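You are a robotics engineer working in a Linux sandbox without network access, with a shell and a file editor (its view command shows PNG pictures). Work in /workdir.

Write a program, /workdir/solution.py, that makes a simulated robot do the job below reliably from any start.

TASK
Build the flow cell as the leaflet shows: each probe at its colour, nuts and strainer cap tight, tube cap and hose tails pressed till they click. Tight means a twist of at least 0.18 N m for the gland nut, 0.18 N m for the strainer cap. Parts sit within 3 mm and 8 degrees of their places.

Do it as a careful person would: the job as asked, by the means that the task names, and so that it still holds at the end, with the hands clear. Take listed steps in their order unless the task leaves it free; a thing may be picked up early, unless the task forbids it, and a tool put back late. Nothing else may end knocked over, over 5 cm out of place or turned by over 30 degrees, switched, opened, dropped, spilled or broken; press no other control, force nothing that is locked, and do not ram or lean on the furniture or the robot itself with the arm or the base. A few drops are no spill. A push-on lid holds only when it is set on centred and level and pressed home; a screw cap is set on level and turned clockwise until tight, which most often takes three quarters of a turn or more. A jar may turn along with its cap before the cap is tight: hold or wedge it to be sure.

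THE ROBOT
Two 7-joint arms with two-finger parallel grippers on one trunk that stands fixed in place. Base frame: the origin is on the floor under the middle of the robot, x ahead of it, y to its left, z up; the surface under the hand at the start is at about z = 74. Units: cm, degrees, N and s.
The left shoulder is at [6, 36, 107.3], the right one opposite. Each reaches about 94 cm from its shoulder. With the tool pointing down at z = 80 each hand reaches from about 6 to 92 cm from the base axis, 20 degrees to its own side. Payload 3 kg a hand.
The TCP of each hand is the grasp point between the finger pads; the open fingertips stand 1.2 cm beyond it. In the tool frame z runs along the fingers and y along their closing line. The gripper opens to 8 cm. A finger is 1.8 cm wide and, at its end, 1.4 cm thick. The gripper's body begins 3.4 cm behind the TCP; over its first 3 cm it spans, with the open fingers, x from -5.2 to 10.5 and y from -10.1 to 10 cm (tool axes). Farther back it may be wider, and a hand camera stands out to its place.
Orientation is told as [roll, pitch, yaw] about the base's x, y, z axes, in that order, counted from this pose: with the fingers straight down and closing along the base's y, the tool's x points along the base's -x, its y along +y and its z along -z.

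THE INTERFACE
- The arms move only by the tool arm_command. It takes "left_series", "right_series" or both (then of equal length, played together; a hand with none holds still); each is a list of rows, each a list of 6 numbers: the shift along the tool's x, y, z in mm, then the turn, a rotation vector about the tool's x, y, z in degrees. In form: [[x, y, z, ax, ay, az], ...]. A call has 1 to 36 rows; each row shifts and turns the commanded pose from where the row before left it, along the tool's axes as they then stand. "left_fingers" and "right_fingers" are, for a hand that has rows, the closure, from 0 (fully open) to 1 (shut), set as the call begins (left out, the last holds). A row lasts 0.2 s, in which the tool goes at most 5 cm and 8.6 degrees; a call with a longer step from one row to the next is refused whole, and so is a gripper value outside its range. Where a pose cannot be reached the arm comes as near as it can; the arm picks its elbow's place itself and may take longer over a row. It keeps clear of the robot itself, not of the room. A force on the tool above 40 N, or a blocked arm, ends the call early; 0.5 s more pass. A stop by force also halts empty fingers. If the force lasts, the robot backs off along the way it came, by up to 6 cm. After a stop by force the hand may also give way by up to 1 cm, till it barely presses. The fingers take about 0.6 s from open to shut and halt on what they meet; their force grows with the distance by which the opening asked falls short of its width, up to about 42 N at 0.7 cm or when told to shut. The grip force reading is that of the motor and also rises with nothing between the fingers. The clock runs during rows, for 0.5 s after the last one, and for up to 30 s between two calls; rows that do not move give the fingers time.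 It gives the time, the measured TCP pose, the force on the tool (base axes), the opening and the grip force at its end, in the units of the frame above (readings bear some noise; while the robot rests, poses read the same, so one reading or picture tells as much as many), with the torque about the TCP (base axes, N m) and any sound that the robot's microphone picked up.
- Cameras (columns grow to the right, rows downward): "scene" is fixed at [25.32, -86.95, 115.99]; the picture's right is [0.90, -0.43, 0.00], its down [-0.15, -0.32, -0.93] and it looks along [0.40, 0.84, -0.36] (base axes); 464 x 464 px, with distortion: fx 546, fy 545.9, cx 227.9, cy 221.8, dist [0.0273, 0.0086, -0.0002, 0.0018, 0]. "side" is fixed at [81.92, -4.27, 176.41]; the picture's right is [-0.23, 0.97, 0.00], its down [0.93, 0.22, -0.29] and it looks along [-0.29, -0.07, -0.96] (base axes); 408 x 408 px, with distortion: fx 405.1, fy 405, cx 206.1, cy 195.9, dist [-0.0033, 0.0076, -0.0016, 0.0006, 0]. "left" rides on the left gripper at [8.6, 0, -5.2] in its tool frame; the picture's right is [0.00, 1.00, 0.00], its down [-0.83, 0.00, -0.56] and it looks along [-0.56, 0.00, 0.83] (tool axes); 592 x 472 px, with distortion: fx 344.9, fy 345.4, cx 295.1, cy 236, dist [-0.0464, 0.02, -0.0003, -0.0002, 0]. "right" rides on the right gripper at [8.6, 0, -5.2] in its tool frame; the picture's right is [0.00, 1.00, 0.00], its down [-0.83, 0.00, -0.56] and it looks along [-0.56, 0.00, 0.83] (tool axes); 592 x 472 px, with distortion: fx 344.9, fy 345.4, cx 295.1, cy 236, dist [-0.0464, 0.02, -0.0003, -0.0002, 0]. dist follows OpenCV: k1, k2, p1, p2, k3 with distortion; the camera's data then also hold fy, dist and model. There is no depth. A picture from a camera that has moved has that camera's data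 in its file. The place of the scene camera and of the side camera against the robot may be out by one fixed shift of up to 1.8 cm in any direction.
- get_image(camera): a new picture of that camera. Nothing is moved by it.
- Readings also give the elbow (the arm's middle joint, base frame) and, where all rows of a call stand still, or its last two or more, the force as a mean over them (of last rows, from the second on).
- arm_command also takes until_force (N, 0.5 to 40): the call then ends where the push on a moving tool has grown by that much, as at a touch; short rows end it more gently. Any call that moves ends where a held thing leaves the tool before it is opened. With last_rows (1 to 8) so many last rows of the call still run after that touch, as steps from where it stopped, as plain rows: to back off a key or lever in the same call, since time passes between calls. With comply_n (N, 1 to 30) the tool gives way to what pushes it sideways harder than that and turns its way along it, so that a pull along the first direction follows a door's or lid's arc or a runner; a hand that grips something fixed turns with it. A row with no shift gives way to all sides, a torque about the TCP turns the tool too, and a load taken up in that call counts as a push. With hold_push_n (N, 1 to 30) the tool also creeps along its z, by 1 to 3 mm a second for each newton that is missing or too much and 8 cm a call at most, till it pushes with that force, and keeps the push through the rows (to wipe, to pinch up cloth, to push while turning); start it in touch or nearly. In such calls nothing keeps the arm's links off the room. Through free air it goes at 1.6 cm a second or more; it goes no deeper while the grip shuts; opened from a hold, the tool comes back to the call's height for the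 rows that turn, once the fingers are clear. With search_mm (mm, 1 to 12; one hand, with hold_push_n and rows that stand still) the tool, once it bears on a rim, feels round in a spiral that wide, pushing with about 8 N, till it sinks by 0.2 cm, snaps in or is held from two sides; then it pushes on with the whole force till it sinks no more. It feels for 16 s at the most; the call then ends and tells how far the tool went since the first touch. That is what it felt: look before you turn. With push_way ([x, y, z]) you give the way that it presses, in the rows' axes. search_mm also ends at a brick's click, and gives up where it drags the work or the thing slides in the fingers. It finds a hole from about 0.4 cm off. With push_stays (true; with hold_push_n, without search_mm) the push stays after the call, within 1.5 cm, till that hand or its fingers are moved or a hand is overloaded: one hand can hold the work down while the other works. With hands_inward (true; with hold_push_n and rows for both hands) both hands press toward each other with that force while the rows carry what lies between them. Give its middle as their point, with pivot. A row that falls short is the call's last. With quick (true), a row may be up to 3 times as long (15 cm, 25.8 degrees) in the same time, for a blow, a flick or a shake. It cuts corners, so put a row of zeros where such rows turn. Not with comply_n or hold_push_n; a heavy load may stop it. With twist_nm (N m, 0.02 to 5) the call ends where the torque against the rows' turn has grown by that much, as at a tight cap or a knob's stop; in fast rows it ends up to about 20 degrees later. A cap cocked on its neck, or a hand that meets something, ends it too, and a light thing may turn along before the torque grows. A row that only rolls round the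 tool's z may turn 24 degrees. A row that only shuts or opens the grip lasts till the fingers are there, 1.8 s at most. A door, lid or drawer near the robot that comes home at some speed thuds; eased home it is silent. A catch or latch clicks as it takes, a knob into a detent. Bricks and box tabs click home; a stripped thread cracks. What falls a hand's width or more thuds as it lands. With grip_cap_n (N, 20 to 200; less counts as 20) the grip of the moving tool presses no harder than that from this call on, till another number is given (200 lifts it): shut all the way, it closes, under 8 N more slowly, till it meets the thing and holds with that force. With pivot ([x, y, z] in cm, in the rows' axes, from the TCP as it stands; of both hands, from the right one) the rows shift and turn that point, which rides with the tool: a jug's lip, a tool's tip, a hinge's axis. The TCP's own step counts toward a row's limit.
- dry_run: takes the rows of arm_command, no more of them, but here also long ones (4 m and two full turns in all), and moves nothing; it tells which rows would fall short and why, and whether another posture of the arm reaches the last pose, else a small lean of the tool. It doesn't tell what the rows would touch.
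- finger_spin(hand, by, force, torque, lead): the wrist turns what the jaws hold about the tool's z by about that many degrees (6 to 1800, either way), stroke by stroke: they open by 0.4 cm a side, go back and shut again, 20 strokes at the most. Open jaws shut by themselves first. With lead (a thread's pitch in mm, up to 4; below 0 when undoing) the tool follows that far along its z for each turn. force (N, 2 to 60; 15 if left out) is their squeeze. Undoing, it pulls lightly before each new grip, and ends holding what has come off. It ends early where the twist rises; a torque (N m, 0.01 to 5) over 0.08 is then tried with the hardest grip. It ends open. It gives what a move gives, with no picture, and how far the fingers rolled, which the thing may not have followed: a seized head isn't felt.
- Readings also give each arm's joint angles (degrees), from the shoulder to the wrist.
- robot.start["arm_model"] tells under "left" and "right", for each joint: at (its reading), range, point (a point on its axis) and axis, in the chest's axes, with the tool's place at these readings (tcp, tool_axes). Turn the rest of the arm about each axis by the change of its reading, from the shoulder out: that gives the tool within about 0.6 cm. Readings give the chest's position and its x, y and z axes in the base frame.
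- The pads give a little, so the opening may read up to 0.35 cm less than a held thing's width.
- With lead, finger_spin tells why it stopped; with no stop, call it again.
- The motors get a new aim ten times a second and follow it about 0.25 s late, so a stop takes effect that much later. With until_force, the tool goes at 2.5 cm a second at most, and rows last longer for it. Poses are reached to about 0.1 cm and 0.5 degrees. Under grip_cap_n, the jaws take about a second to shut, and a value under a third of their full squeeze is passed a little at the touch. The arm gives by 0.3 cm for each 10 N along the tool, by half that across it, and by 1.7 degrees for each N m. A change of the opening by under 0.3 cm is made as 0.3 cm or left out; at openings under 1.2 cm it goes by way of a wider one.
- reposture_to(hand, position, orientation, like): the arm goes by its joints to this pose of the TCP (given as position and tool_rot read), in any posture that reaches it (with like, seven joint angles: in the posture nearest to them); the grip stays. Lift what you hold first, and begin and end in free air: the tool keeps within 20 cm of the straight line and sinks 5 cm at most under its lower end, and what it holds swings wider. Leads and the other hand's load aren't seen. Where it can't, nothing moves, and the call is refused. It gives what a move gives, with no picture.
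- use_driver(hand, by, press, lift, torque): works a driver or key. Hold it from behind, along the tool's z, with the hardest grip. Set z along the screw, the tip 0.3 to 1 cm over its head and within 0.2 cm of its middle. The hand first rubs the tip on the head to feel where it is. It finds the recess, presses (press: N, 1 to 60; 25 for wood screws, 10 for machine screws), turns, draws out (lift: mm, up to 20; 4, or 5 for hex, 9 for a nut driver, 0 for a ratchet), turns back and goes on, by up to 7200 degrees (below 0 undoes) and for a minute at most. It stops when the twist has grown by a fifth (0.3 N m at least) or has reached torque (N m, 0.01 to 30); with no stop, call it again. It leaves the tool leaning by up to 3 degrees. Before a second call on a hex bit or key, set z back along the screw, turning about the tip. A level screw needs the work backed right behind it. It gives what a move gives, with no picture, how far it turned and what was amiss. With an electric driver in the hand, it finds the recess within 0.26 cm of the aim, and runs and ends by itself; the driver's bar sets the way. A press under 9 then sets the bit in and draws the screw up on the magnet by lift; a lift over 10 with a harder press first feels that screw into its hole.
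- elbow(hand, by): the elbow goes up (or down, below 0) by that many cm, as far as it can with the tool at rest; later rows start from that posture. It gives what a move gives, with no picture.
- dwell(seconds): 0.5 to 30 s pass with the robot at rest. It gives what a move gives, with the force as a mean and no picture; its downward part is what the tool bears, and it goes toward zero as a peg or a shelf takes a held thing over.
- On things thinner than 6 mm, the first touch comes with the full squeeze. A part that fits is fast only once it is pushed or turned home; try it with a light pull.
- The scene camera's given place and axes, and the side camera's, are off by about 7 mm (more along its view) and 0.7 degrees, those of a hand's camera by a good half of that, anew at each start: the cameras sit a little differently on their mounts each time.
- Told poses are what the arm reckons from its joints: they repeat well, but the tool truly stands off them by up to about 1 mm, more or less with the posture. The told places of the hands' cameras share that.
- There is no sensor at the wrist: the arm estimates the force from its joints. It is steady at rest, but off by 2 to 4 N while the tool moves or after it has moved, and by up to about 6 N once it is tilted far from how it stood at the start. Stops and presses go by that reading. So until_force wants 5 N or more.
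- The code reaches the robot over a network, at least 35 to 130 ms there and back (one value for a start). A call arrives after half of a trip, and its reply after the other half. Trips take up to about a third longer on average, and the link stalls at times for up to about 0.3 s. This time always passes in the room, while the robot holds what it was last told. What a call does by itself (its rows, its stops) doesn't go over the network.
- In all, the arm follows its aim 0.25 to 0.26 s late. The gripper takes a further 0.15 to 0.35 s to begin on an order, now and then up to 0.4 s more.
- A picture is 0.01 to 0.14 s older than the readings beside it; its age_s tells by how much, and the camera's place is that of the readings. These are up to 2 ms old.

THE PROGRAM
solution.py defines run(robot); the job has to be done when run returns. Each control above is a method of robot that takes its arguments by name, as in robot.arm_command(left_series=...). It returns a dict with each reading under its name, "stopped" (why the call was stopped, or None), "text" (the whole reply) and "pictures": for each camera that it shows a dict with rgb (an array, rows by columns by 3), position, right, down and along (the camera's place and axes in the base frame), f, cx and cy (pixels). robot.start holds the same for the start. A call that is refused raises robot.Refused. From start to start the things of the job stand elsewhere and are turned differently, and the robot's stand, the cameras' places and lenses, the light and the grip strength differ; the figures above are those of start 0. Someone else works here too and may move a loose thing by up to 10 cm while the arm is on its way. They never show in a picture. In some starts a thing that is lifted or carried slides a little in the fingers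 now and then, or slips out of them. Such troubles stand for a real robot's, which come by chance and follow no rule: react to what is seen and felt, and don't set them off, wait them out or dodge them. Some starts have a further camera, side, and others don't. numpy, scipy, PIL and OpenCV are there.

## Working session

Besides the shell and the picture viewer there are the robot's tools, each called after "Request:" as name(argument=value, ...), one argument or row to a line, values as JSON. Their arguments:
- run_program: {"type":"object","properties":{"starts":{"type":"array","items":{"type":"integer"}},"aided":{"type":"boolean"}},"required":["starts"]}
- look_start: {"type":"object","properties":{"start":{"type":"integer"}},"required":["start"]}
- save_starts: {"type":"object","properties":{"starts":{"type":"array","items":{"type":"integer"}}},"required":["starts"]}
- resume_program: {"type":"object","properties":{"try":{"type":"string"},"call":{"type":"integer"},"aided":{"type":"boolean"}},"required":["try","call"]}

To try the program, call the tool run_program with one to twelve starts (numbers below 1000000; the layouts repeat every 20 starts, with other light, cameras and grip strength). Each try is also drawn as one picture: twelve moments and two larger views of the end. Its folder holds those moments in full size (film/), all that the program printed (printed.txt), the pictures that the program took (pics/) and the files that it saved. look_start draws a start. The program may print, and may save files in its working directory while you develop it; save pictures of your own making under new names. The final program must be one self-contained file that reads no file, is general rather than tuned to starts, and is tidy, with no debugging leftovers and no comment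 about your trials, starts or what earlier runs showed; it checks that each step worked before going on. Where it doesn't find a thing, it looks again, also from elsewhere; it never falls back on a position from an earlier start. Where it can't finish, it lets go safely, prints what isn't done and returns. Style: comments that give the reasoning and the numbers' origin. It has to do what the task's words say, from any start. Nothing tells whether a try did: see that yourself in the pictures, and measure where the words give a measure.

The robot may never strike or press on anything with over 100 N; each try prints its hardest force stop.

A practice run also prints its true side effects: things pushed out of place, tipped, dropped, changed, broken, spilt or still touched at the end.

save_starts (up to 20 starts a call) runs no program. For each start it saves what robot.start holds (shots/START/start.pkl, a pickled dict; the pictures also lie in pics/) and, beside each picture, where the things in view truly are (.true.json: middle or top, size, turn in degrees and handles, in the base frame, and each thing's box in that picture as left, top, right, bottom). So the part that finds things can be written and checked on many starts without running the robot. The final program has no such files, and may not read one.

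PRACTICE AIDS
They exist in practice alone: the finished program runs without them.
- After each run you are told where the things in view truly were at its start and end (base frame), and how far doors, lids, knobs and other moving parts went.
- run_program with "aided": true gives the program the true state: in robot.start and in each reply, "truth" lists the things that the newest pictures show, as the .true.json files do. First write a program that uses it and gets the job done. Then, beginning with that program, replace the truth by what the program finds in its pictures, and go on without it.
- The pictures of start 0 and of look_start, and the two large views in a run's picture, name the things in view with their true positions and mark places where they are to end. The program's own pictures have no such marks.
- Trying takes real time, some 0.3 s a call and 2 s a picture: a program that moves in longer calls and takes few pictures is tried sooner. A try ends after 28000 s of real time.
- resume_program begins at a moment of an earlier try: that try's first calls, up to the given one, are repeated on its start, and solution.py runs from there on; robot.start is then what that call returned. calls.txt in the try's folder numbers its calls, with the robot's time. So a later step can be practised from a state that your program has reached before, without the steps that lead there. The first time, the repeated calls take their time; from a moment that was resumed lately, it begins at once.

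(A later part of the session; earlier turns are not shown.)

```bash
cd /workdir; cat > /tmp/a.py <<'E'
import json,pickle,glob
for s in range(20):
    st=pickle.load(open(f'shots/{s}/start.pkl','rb'))
    print('---',s,st['left_position'],st['left_tool_rot'],st['right_position'],st['right_tool_rot'],st['chest position'],st['chest axes'][0], {c:(p['rgb'].shape,round(p['f'])) for c,p in st['pictures'].items()})
    t=json.load(open(f'shots/{s}/pics/000_scene.true.json'))
    for th in sorted(t['things'],key=lambda t:t['name']):
        print('   ',th['name'],th['centre'],th['size'],th['yaw'],th['tilt'],th['foot_top_z'], {k:v for k,v in th.items() if k not in('name','centre','size','yaw','tilt','foot_top_z','box')} or '')
E
python3 /tmp/a.py | head -190
```

```text
--- 0 [56.38, 23.09, 104.19] [0.0, 0.0, 0.0] [61.9, -28.97, 107.46] [0.0, -0.1, 0.1] [0.0, 0.0, 107.3] [1.0, 0.0004, 0.0] {'scene': ((464, 464, 3), 546), 'right': ((472, 592, 3), 345), 'left': ((472, 592, 3), 345), 'side': ((408, 408, 3), 405)}
    acidity probe [68.1, 23.0, 78.9] [2.0, 2.0, 8.9] -90.0 0 [74.5, 83.4] 
    conductivity probe [68.1, 30.0, 78.9] [2.0, 2.0, 8.9] -90.0 0 [74.5, 83.4] 
    flow cell block [61.1, -15.4, 76.9] [29.0, 12.0, 5.8] -176.0 0 [74.0, 79.8] 
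    gland nut [53.4, 24.8, 75.8] [3.2, 3.2, 2.6] -176.0 0 [74.5, 77.1] 
    gland nut [61.5, 23.0, 75.8] [3.2, 3.2, 2.6] -90.0 0 [74.5, 77.1] 
    gland nut [61.5, 16.0, 75.8] [3.2, 3.2, 2.6] -90.0 0 [74.5, 77.1] 
    hose tail [57.5, -27.5, 75.4] [1.8, 1.8, 4.4] -160.0 96 [74.0, 76.8] 
    meter float [62.7, -41.8, 75.4] [1.1, 1.1, 1.8] 70.0 0 [74.5, 76.3] 
    oxygen probe [68.1, 16.0, 78.9] [2.0, 2.0, 8.9] -90.0 0 [74.5, 83.4] 
    probe seal [73.4, 14.3, 74.8] [1.7, 1.7, 1.6] -16.0 0 [74.0, 75.6] 
    probe seal [73.3, 20.2, 74.8] [1.7, 1.7, 1.6] -6.0 0 [74.0, 75.6] 
    probe seal [50.1, 14.3, 74.8] [1.7, 1.7, 1.6] -169.0 0 [74.0, 75.6] 
    sight tube [70.0, -39.7, 79.3] [2.0, 2.0, 9.6] -100.0 0 [74.5, 84.1] 
    strainer cap [64.4, -34.1, 76.1] [3.4, 3.4, 3.2] -100.0 0 [74.5, 77.7] 
    strainer screen [56.8, -46.7, 77.2] [1.8, 1.8, 5.4] -89.0 0 [74.5, 79.9] 
    tube cap [66.7, -47.7, 75.2] [2.7, 2.7, 1.5] 179.0 0 [74.5, 76.0] 
--- 1 [54.37, 33.44, 108.06] [0.0, 0.0, 0.1] [50.62, -9.27, 106.59] [0.1, 0.0, 0.1] [0.01, -0.0, 107.31] [1.0, 0.0004, 0.0] {'scene': ((464, 464, 3), 489), 'right': ((472, 592, 3), 345), 'left': ((472, 592, 3), 345), 'side': ((408, 408, 3), 446)}
    acidity probe [69.0, 33.1, 78.9] [2.0, 2.0, 8.9] -87.0 0 [74.5, 83.4] 
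    conductivity probe [68.6, 40.1, 78.9] [2.0, 2.0, 8.9] -87.0 0 [74.5, 83.4] 
    flow cell block [65.9, 3.2, 76.9] [29.0, 12.0, 5.8] 79.0 0 [74.0, 79.8] 
    gland nut [59.0, 41.5, 75.8] [3.2, 3.2, 2.6] 98.0 0 [74.5, 77.1] 
    gland nut [62.4, 32.7, 75.8] [3.2, 3.2, 2.6] -87.0 0 [74.5, 77.1] 
    gland nut [61.0, 25.0, 75.8] [3.2, 3.2, 2.6] 78.0 0 [74.5, 77.1] 
    hose tail [55.3, -16.8, 75.5] [1.8, 1.8, 4.4] -133.0 86 [74.4, 76.5] 
    meter float [62.4, -35.7, 75.4] [1.1, 1.1, 1.8] -177.0 0 [74.5, 76.3] 
    oxygen probe [69.4, 26.1, 78.9] [2.0, 2.0, 8.9] -87.0 0 [74.5, 83.4] 
    probe seal [49.2, 45.9, 74.8] [1.7, 1.7, 1.6] 51.0 90 [73.8, 75.9] 
    probe seal [53.3, 37.7, 75.3] [1.7, 1.7, 1.6] -150.0 0 [74.5, 76.1] 
    probe seal [56.2, 25.4, 75.3] [1.7, 1.7, 1.6] -87.0 0 [74.5, 76.1] 
    sight tube [70.5, -26.6, 79.3] [2.0, 2.0, 9.6] -86.0 0 [74.5, 84.1] 
    strainer cap [60.7, -19.5, 76.1] [3.4, 3.4, 3.2] 167.0 0 [74.5, 77.7] 
    strainer screen [72.1, -31.5, 77.2] [1.8, 1.8, 5.4] 103.0 0 [74.5, 79.9] 
    tube cap [60.1, -27.5, 75.2] [2.7, 2.7, 1.5] -174.0 0 [74.5, 76.0] 
--- 2 [55.74, 29.19, 105.16] [0.0, 0.0, 0.1] [47.22, -20.21, 101.52] [0.0, 0.0, 0.0] [-0.01, 0.01, 107.3] [1.0, 0.0, 0.0] {'scene': ((464, 464, 3), 591), 'right': ((472, 592, 3), 345), 'left': ((472, 592, 3), 345), 'side': ((408, 408, 3), 386)}
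    acidity probe [67.2, 22.0, 78.9] [2.0, 2.0, 8.9] -89.0 0 [74.5, 83.4] 
    conductivity probe [67.1, 29.0, 78.9] [2.0, 2.0, 8.9] -89.0 0 [74.5, 83.4] 
    flow cell block [57.7, -5.6, 76.9] [29.0, 12.0, 5.8] 171.0 0 [74.0, 79.8] 
    gland nut [61.7, 31.5, 75.8] [3.2, 3.2, 2.6] -73.0 0 [74.5, 77.1] 
    gland nut [60.6, 21.9, 75.8] [3.2, 3.2, 2.6] -89.0 0 [74.5, 77.1] 
    gland nut [62.0, 16.8, 75.8] [3.2, 3.2, 2.6] -18.0 0 [74.5, 77.1] 
    hose tail [55.0, -24.5, 74.9] [1.8, 1.8, 4.4] -85.0 90 [73.7, 76.1] 
    meter float [57.3, -38.7, 75.4] [1.1, 1.1, 1.8] -111.0 0 [74.5, 76.3] 
    oxygen probe [67.3, 15.0, 78.9] [2.0, 2.0, 8.9] -89.0 0 [74.5, 83.4] 
    probe seal [56.4, 19.1, 75.3] [1.7, 1.7, 1.6] -65.0 0 [74.5, 76.1] 
    probe seal [56.4, 36.4, 74.8] [1.7, 1.7, 1.6] 155.0 0 [74.0, 75.6] 
    probe seal [51.3, 19.0, 75.3] [1.7, 1.7, 1.6] 88.0 0 [74.5, 76.1] 
    sight tube [68.3, -39.3, 79.3] [2.0, 2.0, 9.6] -86.0 0 [74.5, 84.1] 
    strainer cap [60.0, -33.1, 76.1] [3.4, 3.4, 3.2] -50.0 0 [74.5, 77.7] 
    strainer screen [68.9, -35.1, 77.2] [1.8, 1.8, 5.4] 12.0 0 [74.5, 79.9] 
    tube cap [60.5, -44.7, 75.2] [2.7, 2.7, 1.5] -163.0 0 [74.5, 76.0] 
--- 3 [51.11, 23.7, 99.23] [0.0, 0.0, 0.0] [54.42, -17.43, 103.41] [0.0, 0.0, 0.0] [-0.0, 0.02, 107.29] [1.0, 0.0004, 0.0] {'scene': ((464, 464, 3), 447), 'right': ((472, 592, 3), 345), 'left': ((472, 592, 3), 345), 'side': ((408, 408, 3), 482)}
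    acidity probe [73.1, 23.0, 78.9] [2.0, 2.0, 8.9] -90.0 0 [74.5, 83.4] 
    conductivity probe [73.1, 30.0, 78.9] [2.0, 2.0, 8.9] -90.0 0 [74.5, 83.4] 
    flow cell block [70.0, -6.0, 76.9] [29.0, 12.0, 5.8] -89.0 0 [74.0, 79.8] 
    gland nut [67.9, 31.4, 75.8] [3.2, 3.2, 2.6] 73.0 0 [74.5, 77.1] 
    gland nut [62.3, 25.2, 75.8] [3.2, 3.2, 2.6] -18.0 0 [74.5, 77.1] 
    gland nut [67.2, 14.5, 75.8] [3.2, 3.2, 2.6] 144.0 0 [74.5, 77.1] 
    hose tail [61.4, -27.1, 75.4] [1.8, 1.8, 4.4] 177.0 86 [74.2, 76.6] 
    meter float [65.3, -30.9, 75.4] [1.1, 1.1, 1.8] 23.0 0 [74.5, 76.3] 
    oxygen probe [73.1, 16.0, 78.9] [2.0, 2.0, 8.9] -90.0 0 [74.5, 83.4] 
    probe seal [68.7, 22.4, 75.3] [1.7, 1.7, 1.6] -117.0 0 [74.5, 76.1] 
    probe seal [57.4, 36.2, 74.8] [1.7, 1.7, 1.6] 26.0 0 [74.0, 75.6] 
    probe seal [72.8, 36.4, 74.8] [1.7, 1.7, 1.6] 141.0 0 [74.0, 75.6] 
    sight tube [75.0, -36.6, 79.3] [2.0, 2.0, 9.6] -88.0 0 [74.5, 84.1] 
    strainer cap [71.7, -30.5, 76.1] [3.4, 3.4, 3.2] 145.0 0 [74.5, 77.7] 
    strainer screen [74.7, -43.6, 77.2] [1.8, 1.8, 5.4] -13.0 0 [74.5, 79.9] 
    tube cap [68.6, -40.3, 75.2] [2.7, 2.7, 1.5] -88.0 0 [74.5, 76.0] 
--- 4 [51.37, 17.65, 100.42] [-0.1, 0.0, -0.1] [47.07, -20.6, 100.47] [0.0, 0.0, 0.0] [0.01, -0.01, 107.3] [1.0, 0.0, 0.0] {'scene': ((464, 464, 3), 532), 'right': ((472, 592, 3), 345), 'left': ((472, 592, 3), 345), 'side': ((408, 408, 3), 562)}
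    acidity probe [73.1, 23.0, 78.9] [2.0, 2.0, 8.9] -90.0 0 [74.5, 83.4] 
    conductivity probe [73.1, 30.0, 78.9] [2.0, 2.0, 8.9] -90.0 0 [74.5, 83.4] 
    flow cell block [66.2, -6.0, 76.9] [29.0, 12.0, 5.8] -89.0 0 [74.0, 79.8] 
    gland nut [66.5, 30.0, 75.8] [3.2, 3.2, 2.6] -90.0 0 [74.5, 77.1] 
    gland nut [66.5, 23.0, 75.8] [3.2, 3.2, 2.6] -90.0 0 [74.5, 77.1] 
    gland nut [65.2, 13.2, 75.8] [3.2, 3.2, 2.6] -113.0 0 [74.5, 77.1] 
    hose tail [56.7, -23.9, 74.9] [1.8, 1.8, 4.4] 176.0 90 [74.0, 75.8] 
    meter float [57.6, -32.3, 75.4] [1.1, 1.1, 1.8] -163.0 0 [74.5, 76.3] 
    oxygen probe [73.1, 16.0, 78.9] [2.0, 2.0, 8.9] -90.0 0 [74.5, 83.4] 
    probe seal [54.7, 10.1, 74.8] [1.7, 1.7, 1.6] 148.0 0 [74.0, 75.6] 
    probe seal [75.0, 8.3, 74.8] [1.7, 1.7, 1.6] 171.0 90 [73.8, 75.9] 
    probe seal [74.0, 26.3, 75.3] [1.7, 1.7, 1.6] -172.0 0 [74.5, 76.1] 
    sight tube [70.8, -38.7, 79.3] [2.0, 2.0, 9.6] -95.0 0 [74.5, 84.1] 
    strainer cap [62.3, -31.3, 76.1] [3.4, 3.4, 3.2] -177.0 0 [74.5, 77.7] 
    strainer screen [60.4, -47.0, 77.2] [1.8, 1.8, 5.4] -140.0 0 [74.5, 79.9] 
    tube cap [66.0, -39.0, 75.2] [2.7, 2.7, 1.5] -82.0 0 [74.5, 76.0] 
--- 5 [60.11, 29.72, 99.27] [0.0, 0.0, 0.0] [46.22, -22.37, 99.85] [0.0, 0.0, 0.0] [0.01, 0.01, 107.3] [1.0, 0.0004, 0.0] {'scene': ((464, 464, 3), 568), 'right': ((472, 592, 3), 345), 'left': ((472, 592, 3), 345), 'side': ((408, 408, 3), 562)}
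    acidity probe [68.1, 28.0, 78.9] [2.0, 2.0, 8.9] -90.0 0 [74.5, 83.4] 
    conductivity probe [68.1, 35.0, 78.9] [2.0, 2.0, 8.9] -90.0 0 [74.5, 83.4] 
    flow cell block [57.0, -4.6, 76.9] [29.0, 12.0, 5.8] 32.0 0 [74.0, 79.8] 
    gland nut [53.5, 43.3, 75.3] [3.2, 3.2, 2.6] -46.0 0 [74.0, 76.6] 
    gland nut [61.5, 30.0, 75.8] [3.2, 3.2, 2.6] -172.0 0 [74.5, 77.1] 
    gland nut [63.6, 21.3, 75.8] [3.2, 3.2, 2.6] 134.0 0 [74.5, 77.1] 
    hose tail [52.1, -22.8, 75.4] [1.8, 1.8, 4.4] -57.0 96 [74.3, 76.5] 
    meter float [60.6, -43.4, 75.4] [1.1, 1.1, 1.8] 179.0 0 [74.5, 76.3] 
    oxygen probe [68.1, 21.0, 78.9] [2.0, 2.0, 8.9] -90.0 0 [74.5, 83.4] 
    probe seal [50.0, 24.2, 74.8] [1.7, 1.7, 1.6] 25.0 0 [74.0, 75.6] 
    probe seal [73.2, 27.8, 74.8] [1.7, 1.7, 1.6] 40.0 0 [74.0, 75.6] 
    probe seal [73.2, 15.9, 74.8] [1.7, 1.7, 1.6] -91.0 0 [74.0, 75.6] 
    sight tube [65.6, -32.2, 79.3] [2.0, 2.0, 9.6] -88.0 0 [74.5, 84.1] 
    strainer cap [59.8, -24.6, 76.1] [3.4, 3.4, 3.2] -129.0 0 [74.5, 77.7] 
    strainer screen [66.5, -40.5, 77.2] [1.8, 1.8, 5.4] -137.0 0 [74.5, 79.9] 
    tube cap [59.1, -36.0, 75.2] [2.7, 2.7, 1.5] -88.0 0 [74.5, 76.0] 
--- 6 [59.02, 37.03, 108.97] [0.0, 0.1, 0.0] [63.77, -19.89, 100.63] [0.0, 0.0, 0.0] [0.02, 0.0, 107.31] [1.0, 0.0004, 0.0] {'scene': ((464, 464, 3), 401), 'right': ((472, 592, 3), 345), 'left': ((472, 592, 3), 345), 'side': ((408, 408, 3), 395)}
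    acidity probe [73.1, 33.0, 78.9] [2.0, 2.0, 8.9] -90.0 0 [74.5, 83.4] 
    conductivity probe [73.1, 40.0, 78.9] [2.0, 2.0, 8.9] -90.0 0 [74.5, 83.4] 
    flow cell block [70.4, 3.0, 76.9] [29.0, 12.0, 5.8] -90.0 0 [74.0, 79.8] 
    gland nut [66.5, 40.0, 75.8] [3.2, 3.2, 2.6] -90.0 0 [74.5, 77.1] 
    gland nut [68.8, 33.0, 75.8] [3.2, 3.2, 2.6] -94.0 0 [74.5, 77.1] 
    gland nut [66.5, 26.0, 75.8] [3.2, 3.2, 2.6] -90.0 0 [74.5, 77.1] 
    hose tail [59.9, -20.0, 76.7] [1.8, 1.8, 4.4] -90.0 0 [74.5, 78.9] 
    meter float [73.2, -33.2, 75.4] [1.1, 1.1, 1.8] 161.0 0 [74.5, 76.3] 
    oxygen probe [73.1, 26.0, 78.9] [2.0, 2.0, 8.9] -90.0 0 [74.5, 83.4] 
    probe seal [61.7, 23.7, 75.3] [1.7, 1.7, 1.6] 125.0 0 [74.5, 76.1] 
    probe seal [59.5, 46.4, 74.8] [1.7, 1.7, 1.6] 20.0 0 [74.0, 75.6] 
    probe seal [61.9, 19.6, 74.8] [1.7, 1.7, 1.6] -88.0 0 [74.0, 75.6] 
    sight tube [73.1, -27.0, 79.3] [2.0, 2.0, 9.6] -90.0 0 [74.5, 84.1] 
    strainer cap [70.7, -20.4, 76.1] [3.4, 3.4, 3.2] -105.0 0 [74.5, 77.7] 
    strainer screen [57.4, -16.4, 77.2] [1.8, 1.8, 5.4] -46.0 0 [74.5, 79.9] 
    tube cap [65.9, -27.0, 75.2] [2.7, 2.7, 1.5] 84.0 0 [74.5, 76.0] 
--- 7 [43.34, 28.7, 101.26] [0.0, 0.0, 0.0] [40.8, -4.43, 105.06] [0.0, -0.1, 0.0] [-0.01, 0.01, 107.3] [1.0, 0.0, 0.0] {'scene': ((464, 464, 3), 467), 'right': ((472, 592, 3), 345), 'left': ((472, 592, 3), 345), 'side': ((408, 408, 3), 454)}
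    acidity probe [66.3, 32.3, 78.9] [2.0, 2.0, 8.9] -94.0 0 [74.5, 83.4] 
    conductivity probe [66.9, 39.3, 78.9] [2.0, 2.0, 8.9] -94.0 0 [74.5, 83.4] 
    flow cell block [59.9, 6.8, 76.9] [29.0, 12.0, 5.8] 170.0 0 [74.0, 79.8] 
    gland nut [60.3, 39.8, 75.8] [3.2, 3.2, 2.6] -94.0 0 [74.5, 77.1] 
    gland nut [59.7, 32.9, 75.8] [3.2, 3.2, 2.6] -94.0 0 [74.5, 77.1] 
    gland nut [60.7, 24.6, 75.8] [3.2, 3.2, 2.6] 12.0 0 [74.5, 77.1] 
    hose tail [49.0, -16.0, 74.9] [1.8, 1.8, 4.4] 164.0 90 [73.6, 76.2] 
    meter float [63.8, -14.0, 75.4] [1.1, 1.1, 1.8] -168.0 0 [74.5, 76.3] 
    oxygen probe [65.8, 25.4, 78.9] [2.0, 2.0, 8.9] -94.0 0 [74.5, 83.4] 
    probe seal [50.2, 25.6, 75.3] [1.7, 1.7, 1.6] 158.0 0 [74.5, 76.1] 
    probe seal [73.3, 38.9, 74.8] [1.7, 1.7, 1.6] 41.0 0 [74.0, 75.6] 
    probe seal [55.6, 34.7, 75.3] [1.7, 1.7, 1.6] -36.0 0 [74.5, 76.1] 
    sight tube [69.8, -24.0, 79.3] [2.0, 2.0, 9.6] -94.0 0 [74.5, 84.1] 
    strainer cap [68.3, -18.8, 76.1] [3.4, 3.4, 3.2] -52.0 0 [74.5, 77.7] 
    strainer screen [54.0, -26.4, 77.2] [1.8, 1.8, 5.4] 103.0 0 [74.5, 79.9] 
    tube cap [60.8, -26.5, 75.2] [2.7, 2.7, 1.5] 179.0 0 [74.5, 76.0] 
--- 8 [62.19, 20.32, 100.42] [0.0, 0.0, 0.1] [59.28, -25.53, 109.35] [0.1, 0.1, 0.0] [-0.01, -0.01, 107.3] [1.0, 0.0004, 0.0] {'scene': ((464, 464, 3), 574), 'right': ((472, 592, 3), 345), 'left': ((472, 592, 3), 345), 'side': ((408, 408, 3), 439)}
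    acidity probe [67.5, 22.7, 78.9] [2.0, 2.0, 8.9] -93.0 0 [74.5, 83.4] 
    conductivity probe [67.9, 29.7, 78.9] [2.0, 2.0, 8.9] -93.0 0 [74.5, 83.4] 
    flow cell block [59.5, -4.6, 76.9] [29.0, 12.0, 5.8] -143.0 0 [74.0, 79.8] 
    gland nut [61.3, 30.1, 75.8] [3.2, 3.2, 2.6] -93.0 0 [74.5, 77.1] 
    gland nut [60.9, 23.1, 75.8] [3.2, 3.2, 2.6] -93.0 0 [74.5, 77.1] 
    gland nut [59.3, 13.1, 75.8] [3.2, 3.2, 2.6] 25.0 0 [74.5, 77.1] 
    hose tail [52.5, -23.8, 75.5] [1.8, 1.8, 4.4] -45.0 85 [74.1, 76.9] 
    meter float [51.0, -31.5, 75.4] [1.1, 1.1, 1.8] -74.0 0 [74.5, 76.3] 
    oxygen probe [67.2, 15.7, 78.9] [2.0, 2.0, 8.9] -93.0 0 [74.5, 83.4] 
    probe seal [56.7, 28.1, 75.3] [1.7, 1.7, 1.6] 74.0 0 [74.5, 76.1] 
    probe seal [51.8, 27.3, 75.3] [1.7, 1.7, 1.6] 137.0 0 [74.5, 76.1] 
    probe seal [56.2, 31.8, 75.3] [1.7, 1.7, 1.6] 40.0 0 [74.5, 76.1] 
    sight tube [66.3, -36.7, 79.3] [2.0, 2.0, 9.6] -97.0 0 [74.5, 84.1] 
    strainer cap [60.9, -29.0, 76.1] [3.4, 3.4, 3.2] -17.0 0 [74.5, 77.7] 
    strainer screen [69.1, -32.8, 77.2] [1.8, 1.8, 5.4] 81.0 0 [74.5, 79.9] 
    tube cap [57.6, -40.2, 75.2] [2.7, 2.7, 1.5] -131.0 0 [74.5, 76.0] 
--- 9 [50.89, 32.1, 99.58] [0.0, 0.0, 0.0] [56.75, -12.76, 106.44] [0.0, 0.0, 0.1] [-0.0, -0.0, 107.29] [1.0, 0.0004, 0.0] {'scene': ((464, 464, 3), 518), 'right': ((472, 592, 3), 345), 'left': ((472, 592, 3), 345), 'side': ((408, 408, 3), 469)}
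    acidity probe [68.1, 38.0, 78.9] [2.0, 2.0, 8.9] -90.0 0 [74.5, 83.4] 
    conductivity probe [68.1, 45.0, 78.9] [2.0, 2.0, 8.9] -90.0 0 [74.5, 83.4] 
    flow cell block [58.0, 7.6, 76.9] [29.0, 12.0, 5.8] 50.0 0 [74.0, 79.8] 
    gland nut [63.8, 43.1, 75.8] [3.2, 3.2, 2.6] 86.0 0 [74.5, 77.1] 
    gland nut [63.6, 36.0, 75.8] [3.2, 3.2, 2.6] -155.0 0 [74.5, 77.1] 
    gland nut [61.5, 31.0, 75.8] [3.2, 3.2, 2.6] -90.0 0 [74.5, 77.1] 
    hose tail [53.7, -18.3, 75.4] [1.8, 1.8, 4.4] 26.0 90 [74.3, 76.4] 
    meter float [64.8, -26.4, 75.4] [1.1, 1.1, 1.8] 178.0 0 [74.5, 76.3] 
    oxygen probe [68.1, 31.0, 78.9] [2.0, 2.0, 8.9] -90.0 0 [74.5, 83.4] 
    probe seal [61.7, 25.0, 74.8] [1.7, 1.7, 1.6] -96.0 0 [74.0, 75.6] 
    probe seal [73.4, 26.7, 74.8] [1.7, 1.7, 1.6] 72.0 0 [74.0, 75.6] 
    probe seal [55.8, 37.3, 75.3] [1.7, 1.7, 1.6] 146.0 0 [74.5, 76.1] 
    sight tube [70.0, -24.5, 79.3] [2.0, 2.0, 9.6] -81.0 0 [74.5, 84.1] 
    strainer cap [60.4, -21.1, 76.1] [3.4, 3.4, 3.2] -161.0 0 [74.5, 77.7] 
    strainer screen [61.4, -16.4, 77.2] [1.8, 1.8, 5.4] 28.0 0 [74.5, 79.9] 
    tube cap [65.1, -30.8, 75.2] [2.7, 2.7, 1.5] 40.0 0 [74.5, 76.0] 
--- 10 [41.09, 32.77, 105.87] [0.1, 0.1, -0.1] [60.82, -12.96, 101.59] [0.0, 0.0, -0.1] [0.01, 0.0, 107.31] [1.0, 0.0, 0.0] {'scene': ((464, 464, 3), 531), 'right': ((472, 592, 3), 345), 'left': ((472, 592, 3), 345), 'side': ((408, 408, 3), 562)}
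    acidity probe [67.9, 36.9, 78.9] [2.0, 2.0, 8.9] -90.0 0 [74.5, 83.4] 
    conductivity probe [67.9, 43.9, 78.9] [2.0, 2.0, 8.9] -90.0 0 [74.5, 83.4] 
    flow cell block [59.0, 8.5, 76.9] [29.0, 12.0, 5.8] 25.0 0 [74.0, 79.8] 
    gland nut [63.9, 41.1, 75.8] [3.2, 3.2, 2.6] -91.0 0 [74.5, 77.1] 
    gland nut [57.0, 37.7, 75.8] [3.2, 3.2, 2.6] -148.0 0 [74.5, 77.1] 
    gland nut [62.8, 28.4, 75.8] [3.2, 3.2, 2.6] 89.0 0 [74.5, 77.1] 
    hose tail [52.2, -11.1, 76.7] [1.8, 1.8, 4.4] -90.0 0 [74.5, 78.9] 
    meter float [65.5, -23.1, 75.4] [1.1, 1.1, 1.8] 76.0 0 [74.5, 76.3] 
    oxygen probe [67.8, 29.9, 78.9] [2.0, 2.0, 8.9] -90.0 0 [74.5, 83.4] 
    probe seal [55.1, 42.3, 75.3] [1.7, 1.7, 1.6] 11.0 0 [74.5, 76.1] 
    probe seal [52.7, 35.2, 75.3] [1.7, 1.7, 1.6] -2.0 0 [74.5, 76.1] 
    probe seal [55.8, 47.2, 75.3] [1.7, 1.7, 1.6] -14.0 0 [74.5, 76.1] 
    sight tube [65.4, -18.0, 79.3] [2.0, 2.0, 9.6] -90.0 0 [74.5, 84.1] 
    strainer cap [59.3, -9.8, 76.1] [3.4, 3.4, 3.2] -48.0 0 [74.5, 77.7] 
    strainer screen [72.2, -28.3, 76.7] [1.8, 1.8, 5.4] -65.0 0 [74.0, 79.4] 
    tube cap [56.9, -27.6, 75.2] [2.7, 2.7, 1.5] -24.0 0 [74.5, 76.0] 
--- 11 [58.84, 30.96, 104.5] [0.0, 0.0, 0.0] [50.31, -19.84, 103.58] [0.0, 0.0, 0.0] [0.01, -0.0, 107.29] [1.0, 0.0, 0.0] {'scene': ((464, 464, 3), 498), 'right': ((472, 592, 3), 345), 'left': ((472, 592, 3), 345), 'side': ((408, 408, 3), 422)}
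    acidity probe [68.1, 23.0, 78.9] [2.0, 2.0, 8.9] -90.0 0 [74.5, 83.4] 
    conductivity probe [68.1, 30.0, 78.9] [2.0, 2.0, 8.9] -90.0 0 [74.5, 83.4] Traceback (most recent call last):
  File "/tmp/a.py", line 7, in <module>
    print('   ',th['name'],th['centre'],th['size'],th['yaw'],th['tilt'],th['foot_top_z'], {k:v for k,v in th.items() if k not in('name','centre','size','yaw','tilt','foot_top_z','box')} or '')
    ~~~~~^^^^^^^^^^^^^^^^^^^^^^^^^^^^^^^^^^^^^^^^^^^^^^^^^^^^^^^^^^^^^^^^^^^^^^^^^^^^^^^^^^^^^^^^^^^^^^^^^^^^^^^^^^^^^^^^^^^^^^^^^^^^^^^^^^^^^^^^^^^^^^^^^^^^^^^^^^^^^^^^^^^^^^^^^^^^^^^^^^^^^^^
BrokenPipeError: [Errno 32] Broken pipe
```

```bash
cd /workdir; mkdir -p v; python3 -c "
from PIL import Image
import pickle
for cam in ['scene','side','left','right']:
    ims=[]
    for s in range(20):
        st=pickle.load(open(f'shots/{s}/start.pkl','rb'))
        ims.append(Image.fromarray(st['pictures'][cam]['rgb']) if cam in st['pictures'] else None)
    for k in range(2):
        W,H=(470,470) if cam in('scene','side') else (500,400)
        M=Image.new('RGB',(W*4,H*3))
        for i,im in enumerate(ims[k*12:k*12+12]):
            if im: 
                im=im.copy(); im.thumbnail((W,H)); M.paste(im,((i%4)*W,(i//4)*H))
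        M.save(f'v/{cam}{k}.png')
"
```

```text
(no output)
```

```bash
cd /workdir; python3 /tmp/a.py | tail -153 | grep -E "^---|block|hose|90 \[7|screen|float|cap " | cut -c1-150
```

```text
--- 11 [58.84, 30.96, 104.5] [0.0, 0.0, 0.0] [50.31, -19.84, 103.58] [0.0, 0.0, 0.0] [0.01, -0.0, 107.29] [1.0, 0.0, 0.0] {'scene': ((464, 464, 3), 49
    flow cell block [53.8, -6.8, 76.9] [29.0, 12.0, 5.8] -108.0 0 [74.0, 79.8] 
    hose tail [54.0, -28.4, 75.4] [1.8, 1.8, 4.4] 131.0 90 [74.3, 76.4] 
    meter float [73.3, -24.5, 74.9] [1.1, 1.1, 1.8] -56.0 0 [74.0, 75.8] 
    strainer cap [65.9, -30.4, 76.1] [3.4, 3.4, 3.2] 156.0 0 [74.5, 77.7] 
    strainer screen [67.0, -43.7, 77.2] [1.8, 1.8, 5.4] 64.0 0 [74.5, 79.9] 
    tube cap [61.5, -45.3, 75.2] [2.7, 2.7, 1.5] -75.0 0 [74.5, 76.0] 
--- 12 [50.67, 17.93, 101.1] [0.0, 0.0, 0.0] [61.9, -22.8, 103.45] [0.0, 0.0, 0.0] [-0.0, -0.01, 107.27] [1.0, 0.0004, 0.0] {'scene': ((464, 464, 3), 
    flow cell block [67.7, -6.7, 76.9] [29.0, 12.0, 5.8] -93.0 0 [74.0, 79.8] 
    hose tail [49.6, -29.0, 74.9] [1.8, 1.8, 4.4] 176.0 90 [73.6, 76.1] 
    meter float [55.7, -46.4, 75.4] [1.1, 1.1, 1.8] -165.0 0 [74.5, 76.3] 
    strainer cap [58.9, -32.5, 76.1] [3.4, 3.4, 3.2] -95.0 0 [74.5, 77.7] 
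    strainer screen [66.6, -32.3, 77.2] [1.8, 1.8, 5.4] 27.0 0 [74.5, 79.9] 
    tube cap [65.6, -42.6, 75.2] [2.7, 2.7, 1.5] 130.0 0 [74.5, 76.0] 
--- 13 [40.29, 39.04, 100.29] [0.0, 0.0, 0.0] [67.26, -4.7, 108.45] [0.0, 0.0, 0.0] [0.0, 0.02, 107.3] [1.0, 0.0, 0.0] {'scene': ((464, 464, 3), 508),
    flow cell block [70.0, 13.8, 76.9] [29.0, 12.0, 5.8] -83.0 0 [74.0, 79.8] 
    hose tail [54.8, -6.2, 75.1] [1.8, 1.8, 4.4] 179.0 72 [73.4, 76.8] 
    meter float [72.1, -20.8, 75.4] [1.1, 1.1, 1.8] -157.0 0 [74.5, 76.3] 
    strainer cap [67.6, -11.5, 76.1] [3.4, 3.4, 3.2] -41.0 0 [74.5, 77.7] 
    strainer screen [73.2, -24.3, 77.2] [1.8, 1.8, 5.4] 135.0 0 [74.5, 79.9] 
    tube cap [65.4, -18.5, 75.2] [2.7, 2.7, 1.5] 76.0 0 [74.5, 76.0] 
--- 14 [57.37, 26.85, 102.3] [0.0, 0.0, 0.0] [56.24, -23.68, 109.23] [0.0, 0.0, 0.0] [-0.01, -0.01, 107.3] [1.0, 0.0, 0.0] {'scene': ((464, 464, 3), 5
    flow cell block [61.1, -5.9, 76.9] [29.0, 12.0, 5.8] -133.0 0 [74.0, 79.8] 
    hose tail [50.0, -23.9, 74.9] [1.8, 1.8, 4.4] -82.0 90 [73.8, 75.9] 
    meter float [70.5, -36.0, 75.4] [1.1, 1.1, 1.8] 149.0 0 [74.5, 76.3] 
    strainer cap [58.8, -34.9, 76.1] [3.4, 3.4, 3.2] 127.0 0 [74.5, 77.7] 
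    strainer screen [68.6, -42.8, 77.2] [1.8, 1.8, 5.4] 98.0 0 [74.5, 79.9] 
    tube cap [63.1, -43.2, 75.2] [2.7, 2.7, 1.5] 150.0 0 [74.5, 76.0] 
--- 15 [34.63, 66.72, 99.7] [0.0, 0.0, 0.0] [64.63, -19.06, 99.76] [0.0, 0.0, 0.1] [0.0, -0.0, 107.3] [1.0, 0.0004, 0.0] {'scene': ((464, 464, 3), 490
    flow cell block [65.6, -1.4, 76.9] [29.0, 12.0, 5.8] -24.0 0 [74.0, 79.8] 
    hose tail [63.8, -21.8, 76.7] [1.8, 1.8, 4.4] -103.0 0 [74.5, 78.9] 
    meter float [76.7, -21.9, 75.4] [1.1, 1.1, 1.8] 21.0 0 [74.5, 76.3] 
    strainer cap [68.9, -24.3, 76.1] [3.4, 3.4, 3.2] -31.0 0 [74.5, 77.7] 
    strainer screen [58.5, -22.4, 76.7] [1.8, 1.8, 5.4] -168.0 0 [74.0, 79.4] 
    tube cap [64.2, -30.2, 75.2] [2.7, 2.7, 1.5] 143.0 0 [74.5, 76.0] 
--- 16 [51.66, 36.21, 109.79] [0.0, 0.0, 0.0] [60.96, -13.1, 104.53] [0.0, 0.0, 0.1] [-0.01, -0.0, 107.32] [1.0, 0.0004, 0.0] {'scene': ((464, 464, 3)
    flow cell block [59.8, 3.7, 76.9] [29.0, 12.0, 5.8] -173.0 0 [74.0, 79.8] 
    hose tail [58.3, -13.7, 74.9] [1.8, 1.8, 4.4] -86.0 90 [73.8, 75.9] 
    meter float [53.3, -38.4, 75.4] [1.1, 1.1, 1.8] 180.0 0 [74.5, 76.3] 
    strainer cap [61.5, -24.7, 76.1] [3.4, 3.4, 3.2] -119.0 0 [74.5, 77.7] 
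    strainer screen [56.6, -25.4, 77.2] [1.8, 1.8, 5.4] 27.0 0 [74.5, 79.9] 
    tube cap [64.5, -36.4, 75.2] [2.7, 2.7, 1.5] 100.0 0 [74.5, 76.0] 
--- 17 [51.92, 23.03, 102.06] [0.0, 0.0, 0.0] [53.27, -22.61, 104.32] [0.0, 0.0, 0.0] [0.02, -0.01, 107.3] [1.0, 0.0, 0.0] {'scene': ((464, 464, 3), 5
    flow cell block [58.4, -0.5, 76.9] [29.0, 12.0, 5.8] 3.0 0 [74.0, 79.8] 
    hose tail [56.7, -27.9, 75.4] [1.8, 1.8, 4.4] -83.0 90 [74.3, 76.4] 
    meter float [66.5, -46.0, 75.4] [1.1, 1.1, 1.8] -135.0 0 [74.5, 76.3] 
    strainer cap [64.0, -32.4, 76.1] [3.4, 3.4, 3.2] -61.0 0 [74.5, 77.7] 
    strainer screen [50.2, -23.5, 76.7] [1.8, 1.8, 5.4] 136.0 0 [74.0, 79.4] 
    tube cap [60.3, -47.6, 75.2] [2.7, 2.7, 1.5] 82.0 0 [74.5, 76.0] 
--- 18 [51.66, 27.82, 107.01] [0.0, 0.0, 0.1] [63.78, -19.19, 103.25] [0.0, 0.0, 0.0] [0.0, -0.01, 107.3] [1.0, 0.0004, 0.0] {'scene': ((464, 464, 3),
    flow cell block [69.6, -7.9, 76.9] [29.0, 12.0, 5.8] -90.0 0 [74.0, 79.8] 
    hose tail [61.8, -26.9, 75.5] [1.8, 1.8, 4.4] -68.0 84 [74.4, 76.6] 
    meter float [71.2, -30.5, 75.4] [1.1, 1.1, 1.8] 137.0 0 [74.5, 76.3] 
    strainer cap [66.6, -32.9, 76.1] [3.4, 3.4, 3.2] -81.0 0 [74.5, 77.7] 
    strainer screen [74.5, -46.5, 77.2] [1.8, 1.8, 5.4] 39.0 0 [74.5, 79.9] 
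    tube cap [69.5, -43.3, 75.2] [2.7, 2.7, 1.5] 128.0 0 [74.5, 76.0] 
--- 19 [56.5, 28.01, 99.74] [0.0, -0.1, -0.1] [64.9, -25.94, 107.69] [0.0, 0.0, 0.0] [-0.01, 0.01, 107.29] [1.0, 0.0, 0.0] {'scene': ((464, 464, 3), 4
    flow cell block [65.3, 3.3, 76.9] [29.0, 12.0, 5.8] -105.0 0 [74.0, 79.8] 
    hose tail [57.6, -18.6, 75.4] [1.8, 1.8, 4.4] 126.0 90 [74.5, 76.3] 
    meter float [69.2, -34.4, 75.4] [1.1, 1.1, 1.8] -44.0 0 [74.5, 76.3] 
    probe seal [48.3, 22.4, 74.8] [1.7, 1.7, 1.6] 76.0 90 [73.8, 75.9] 
    strainer cap [59.5, -24.5, 76.1] [3.4, 3.4, 3.2] 177.0 0 [74.5, 77.7] 
    strainer screen [60.1, -32.8, 77.2] [1.8, 1.8, 5.4] -19.0 0 [74.5, 79.9] 
    tube cap [64.3, -36.7, 75.2] [2.7, 2.7, 1.5] 92.0 0 [74.5, 76.0] 
```

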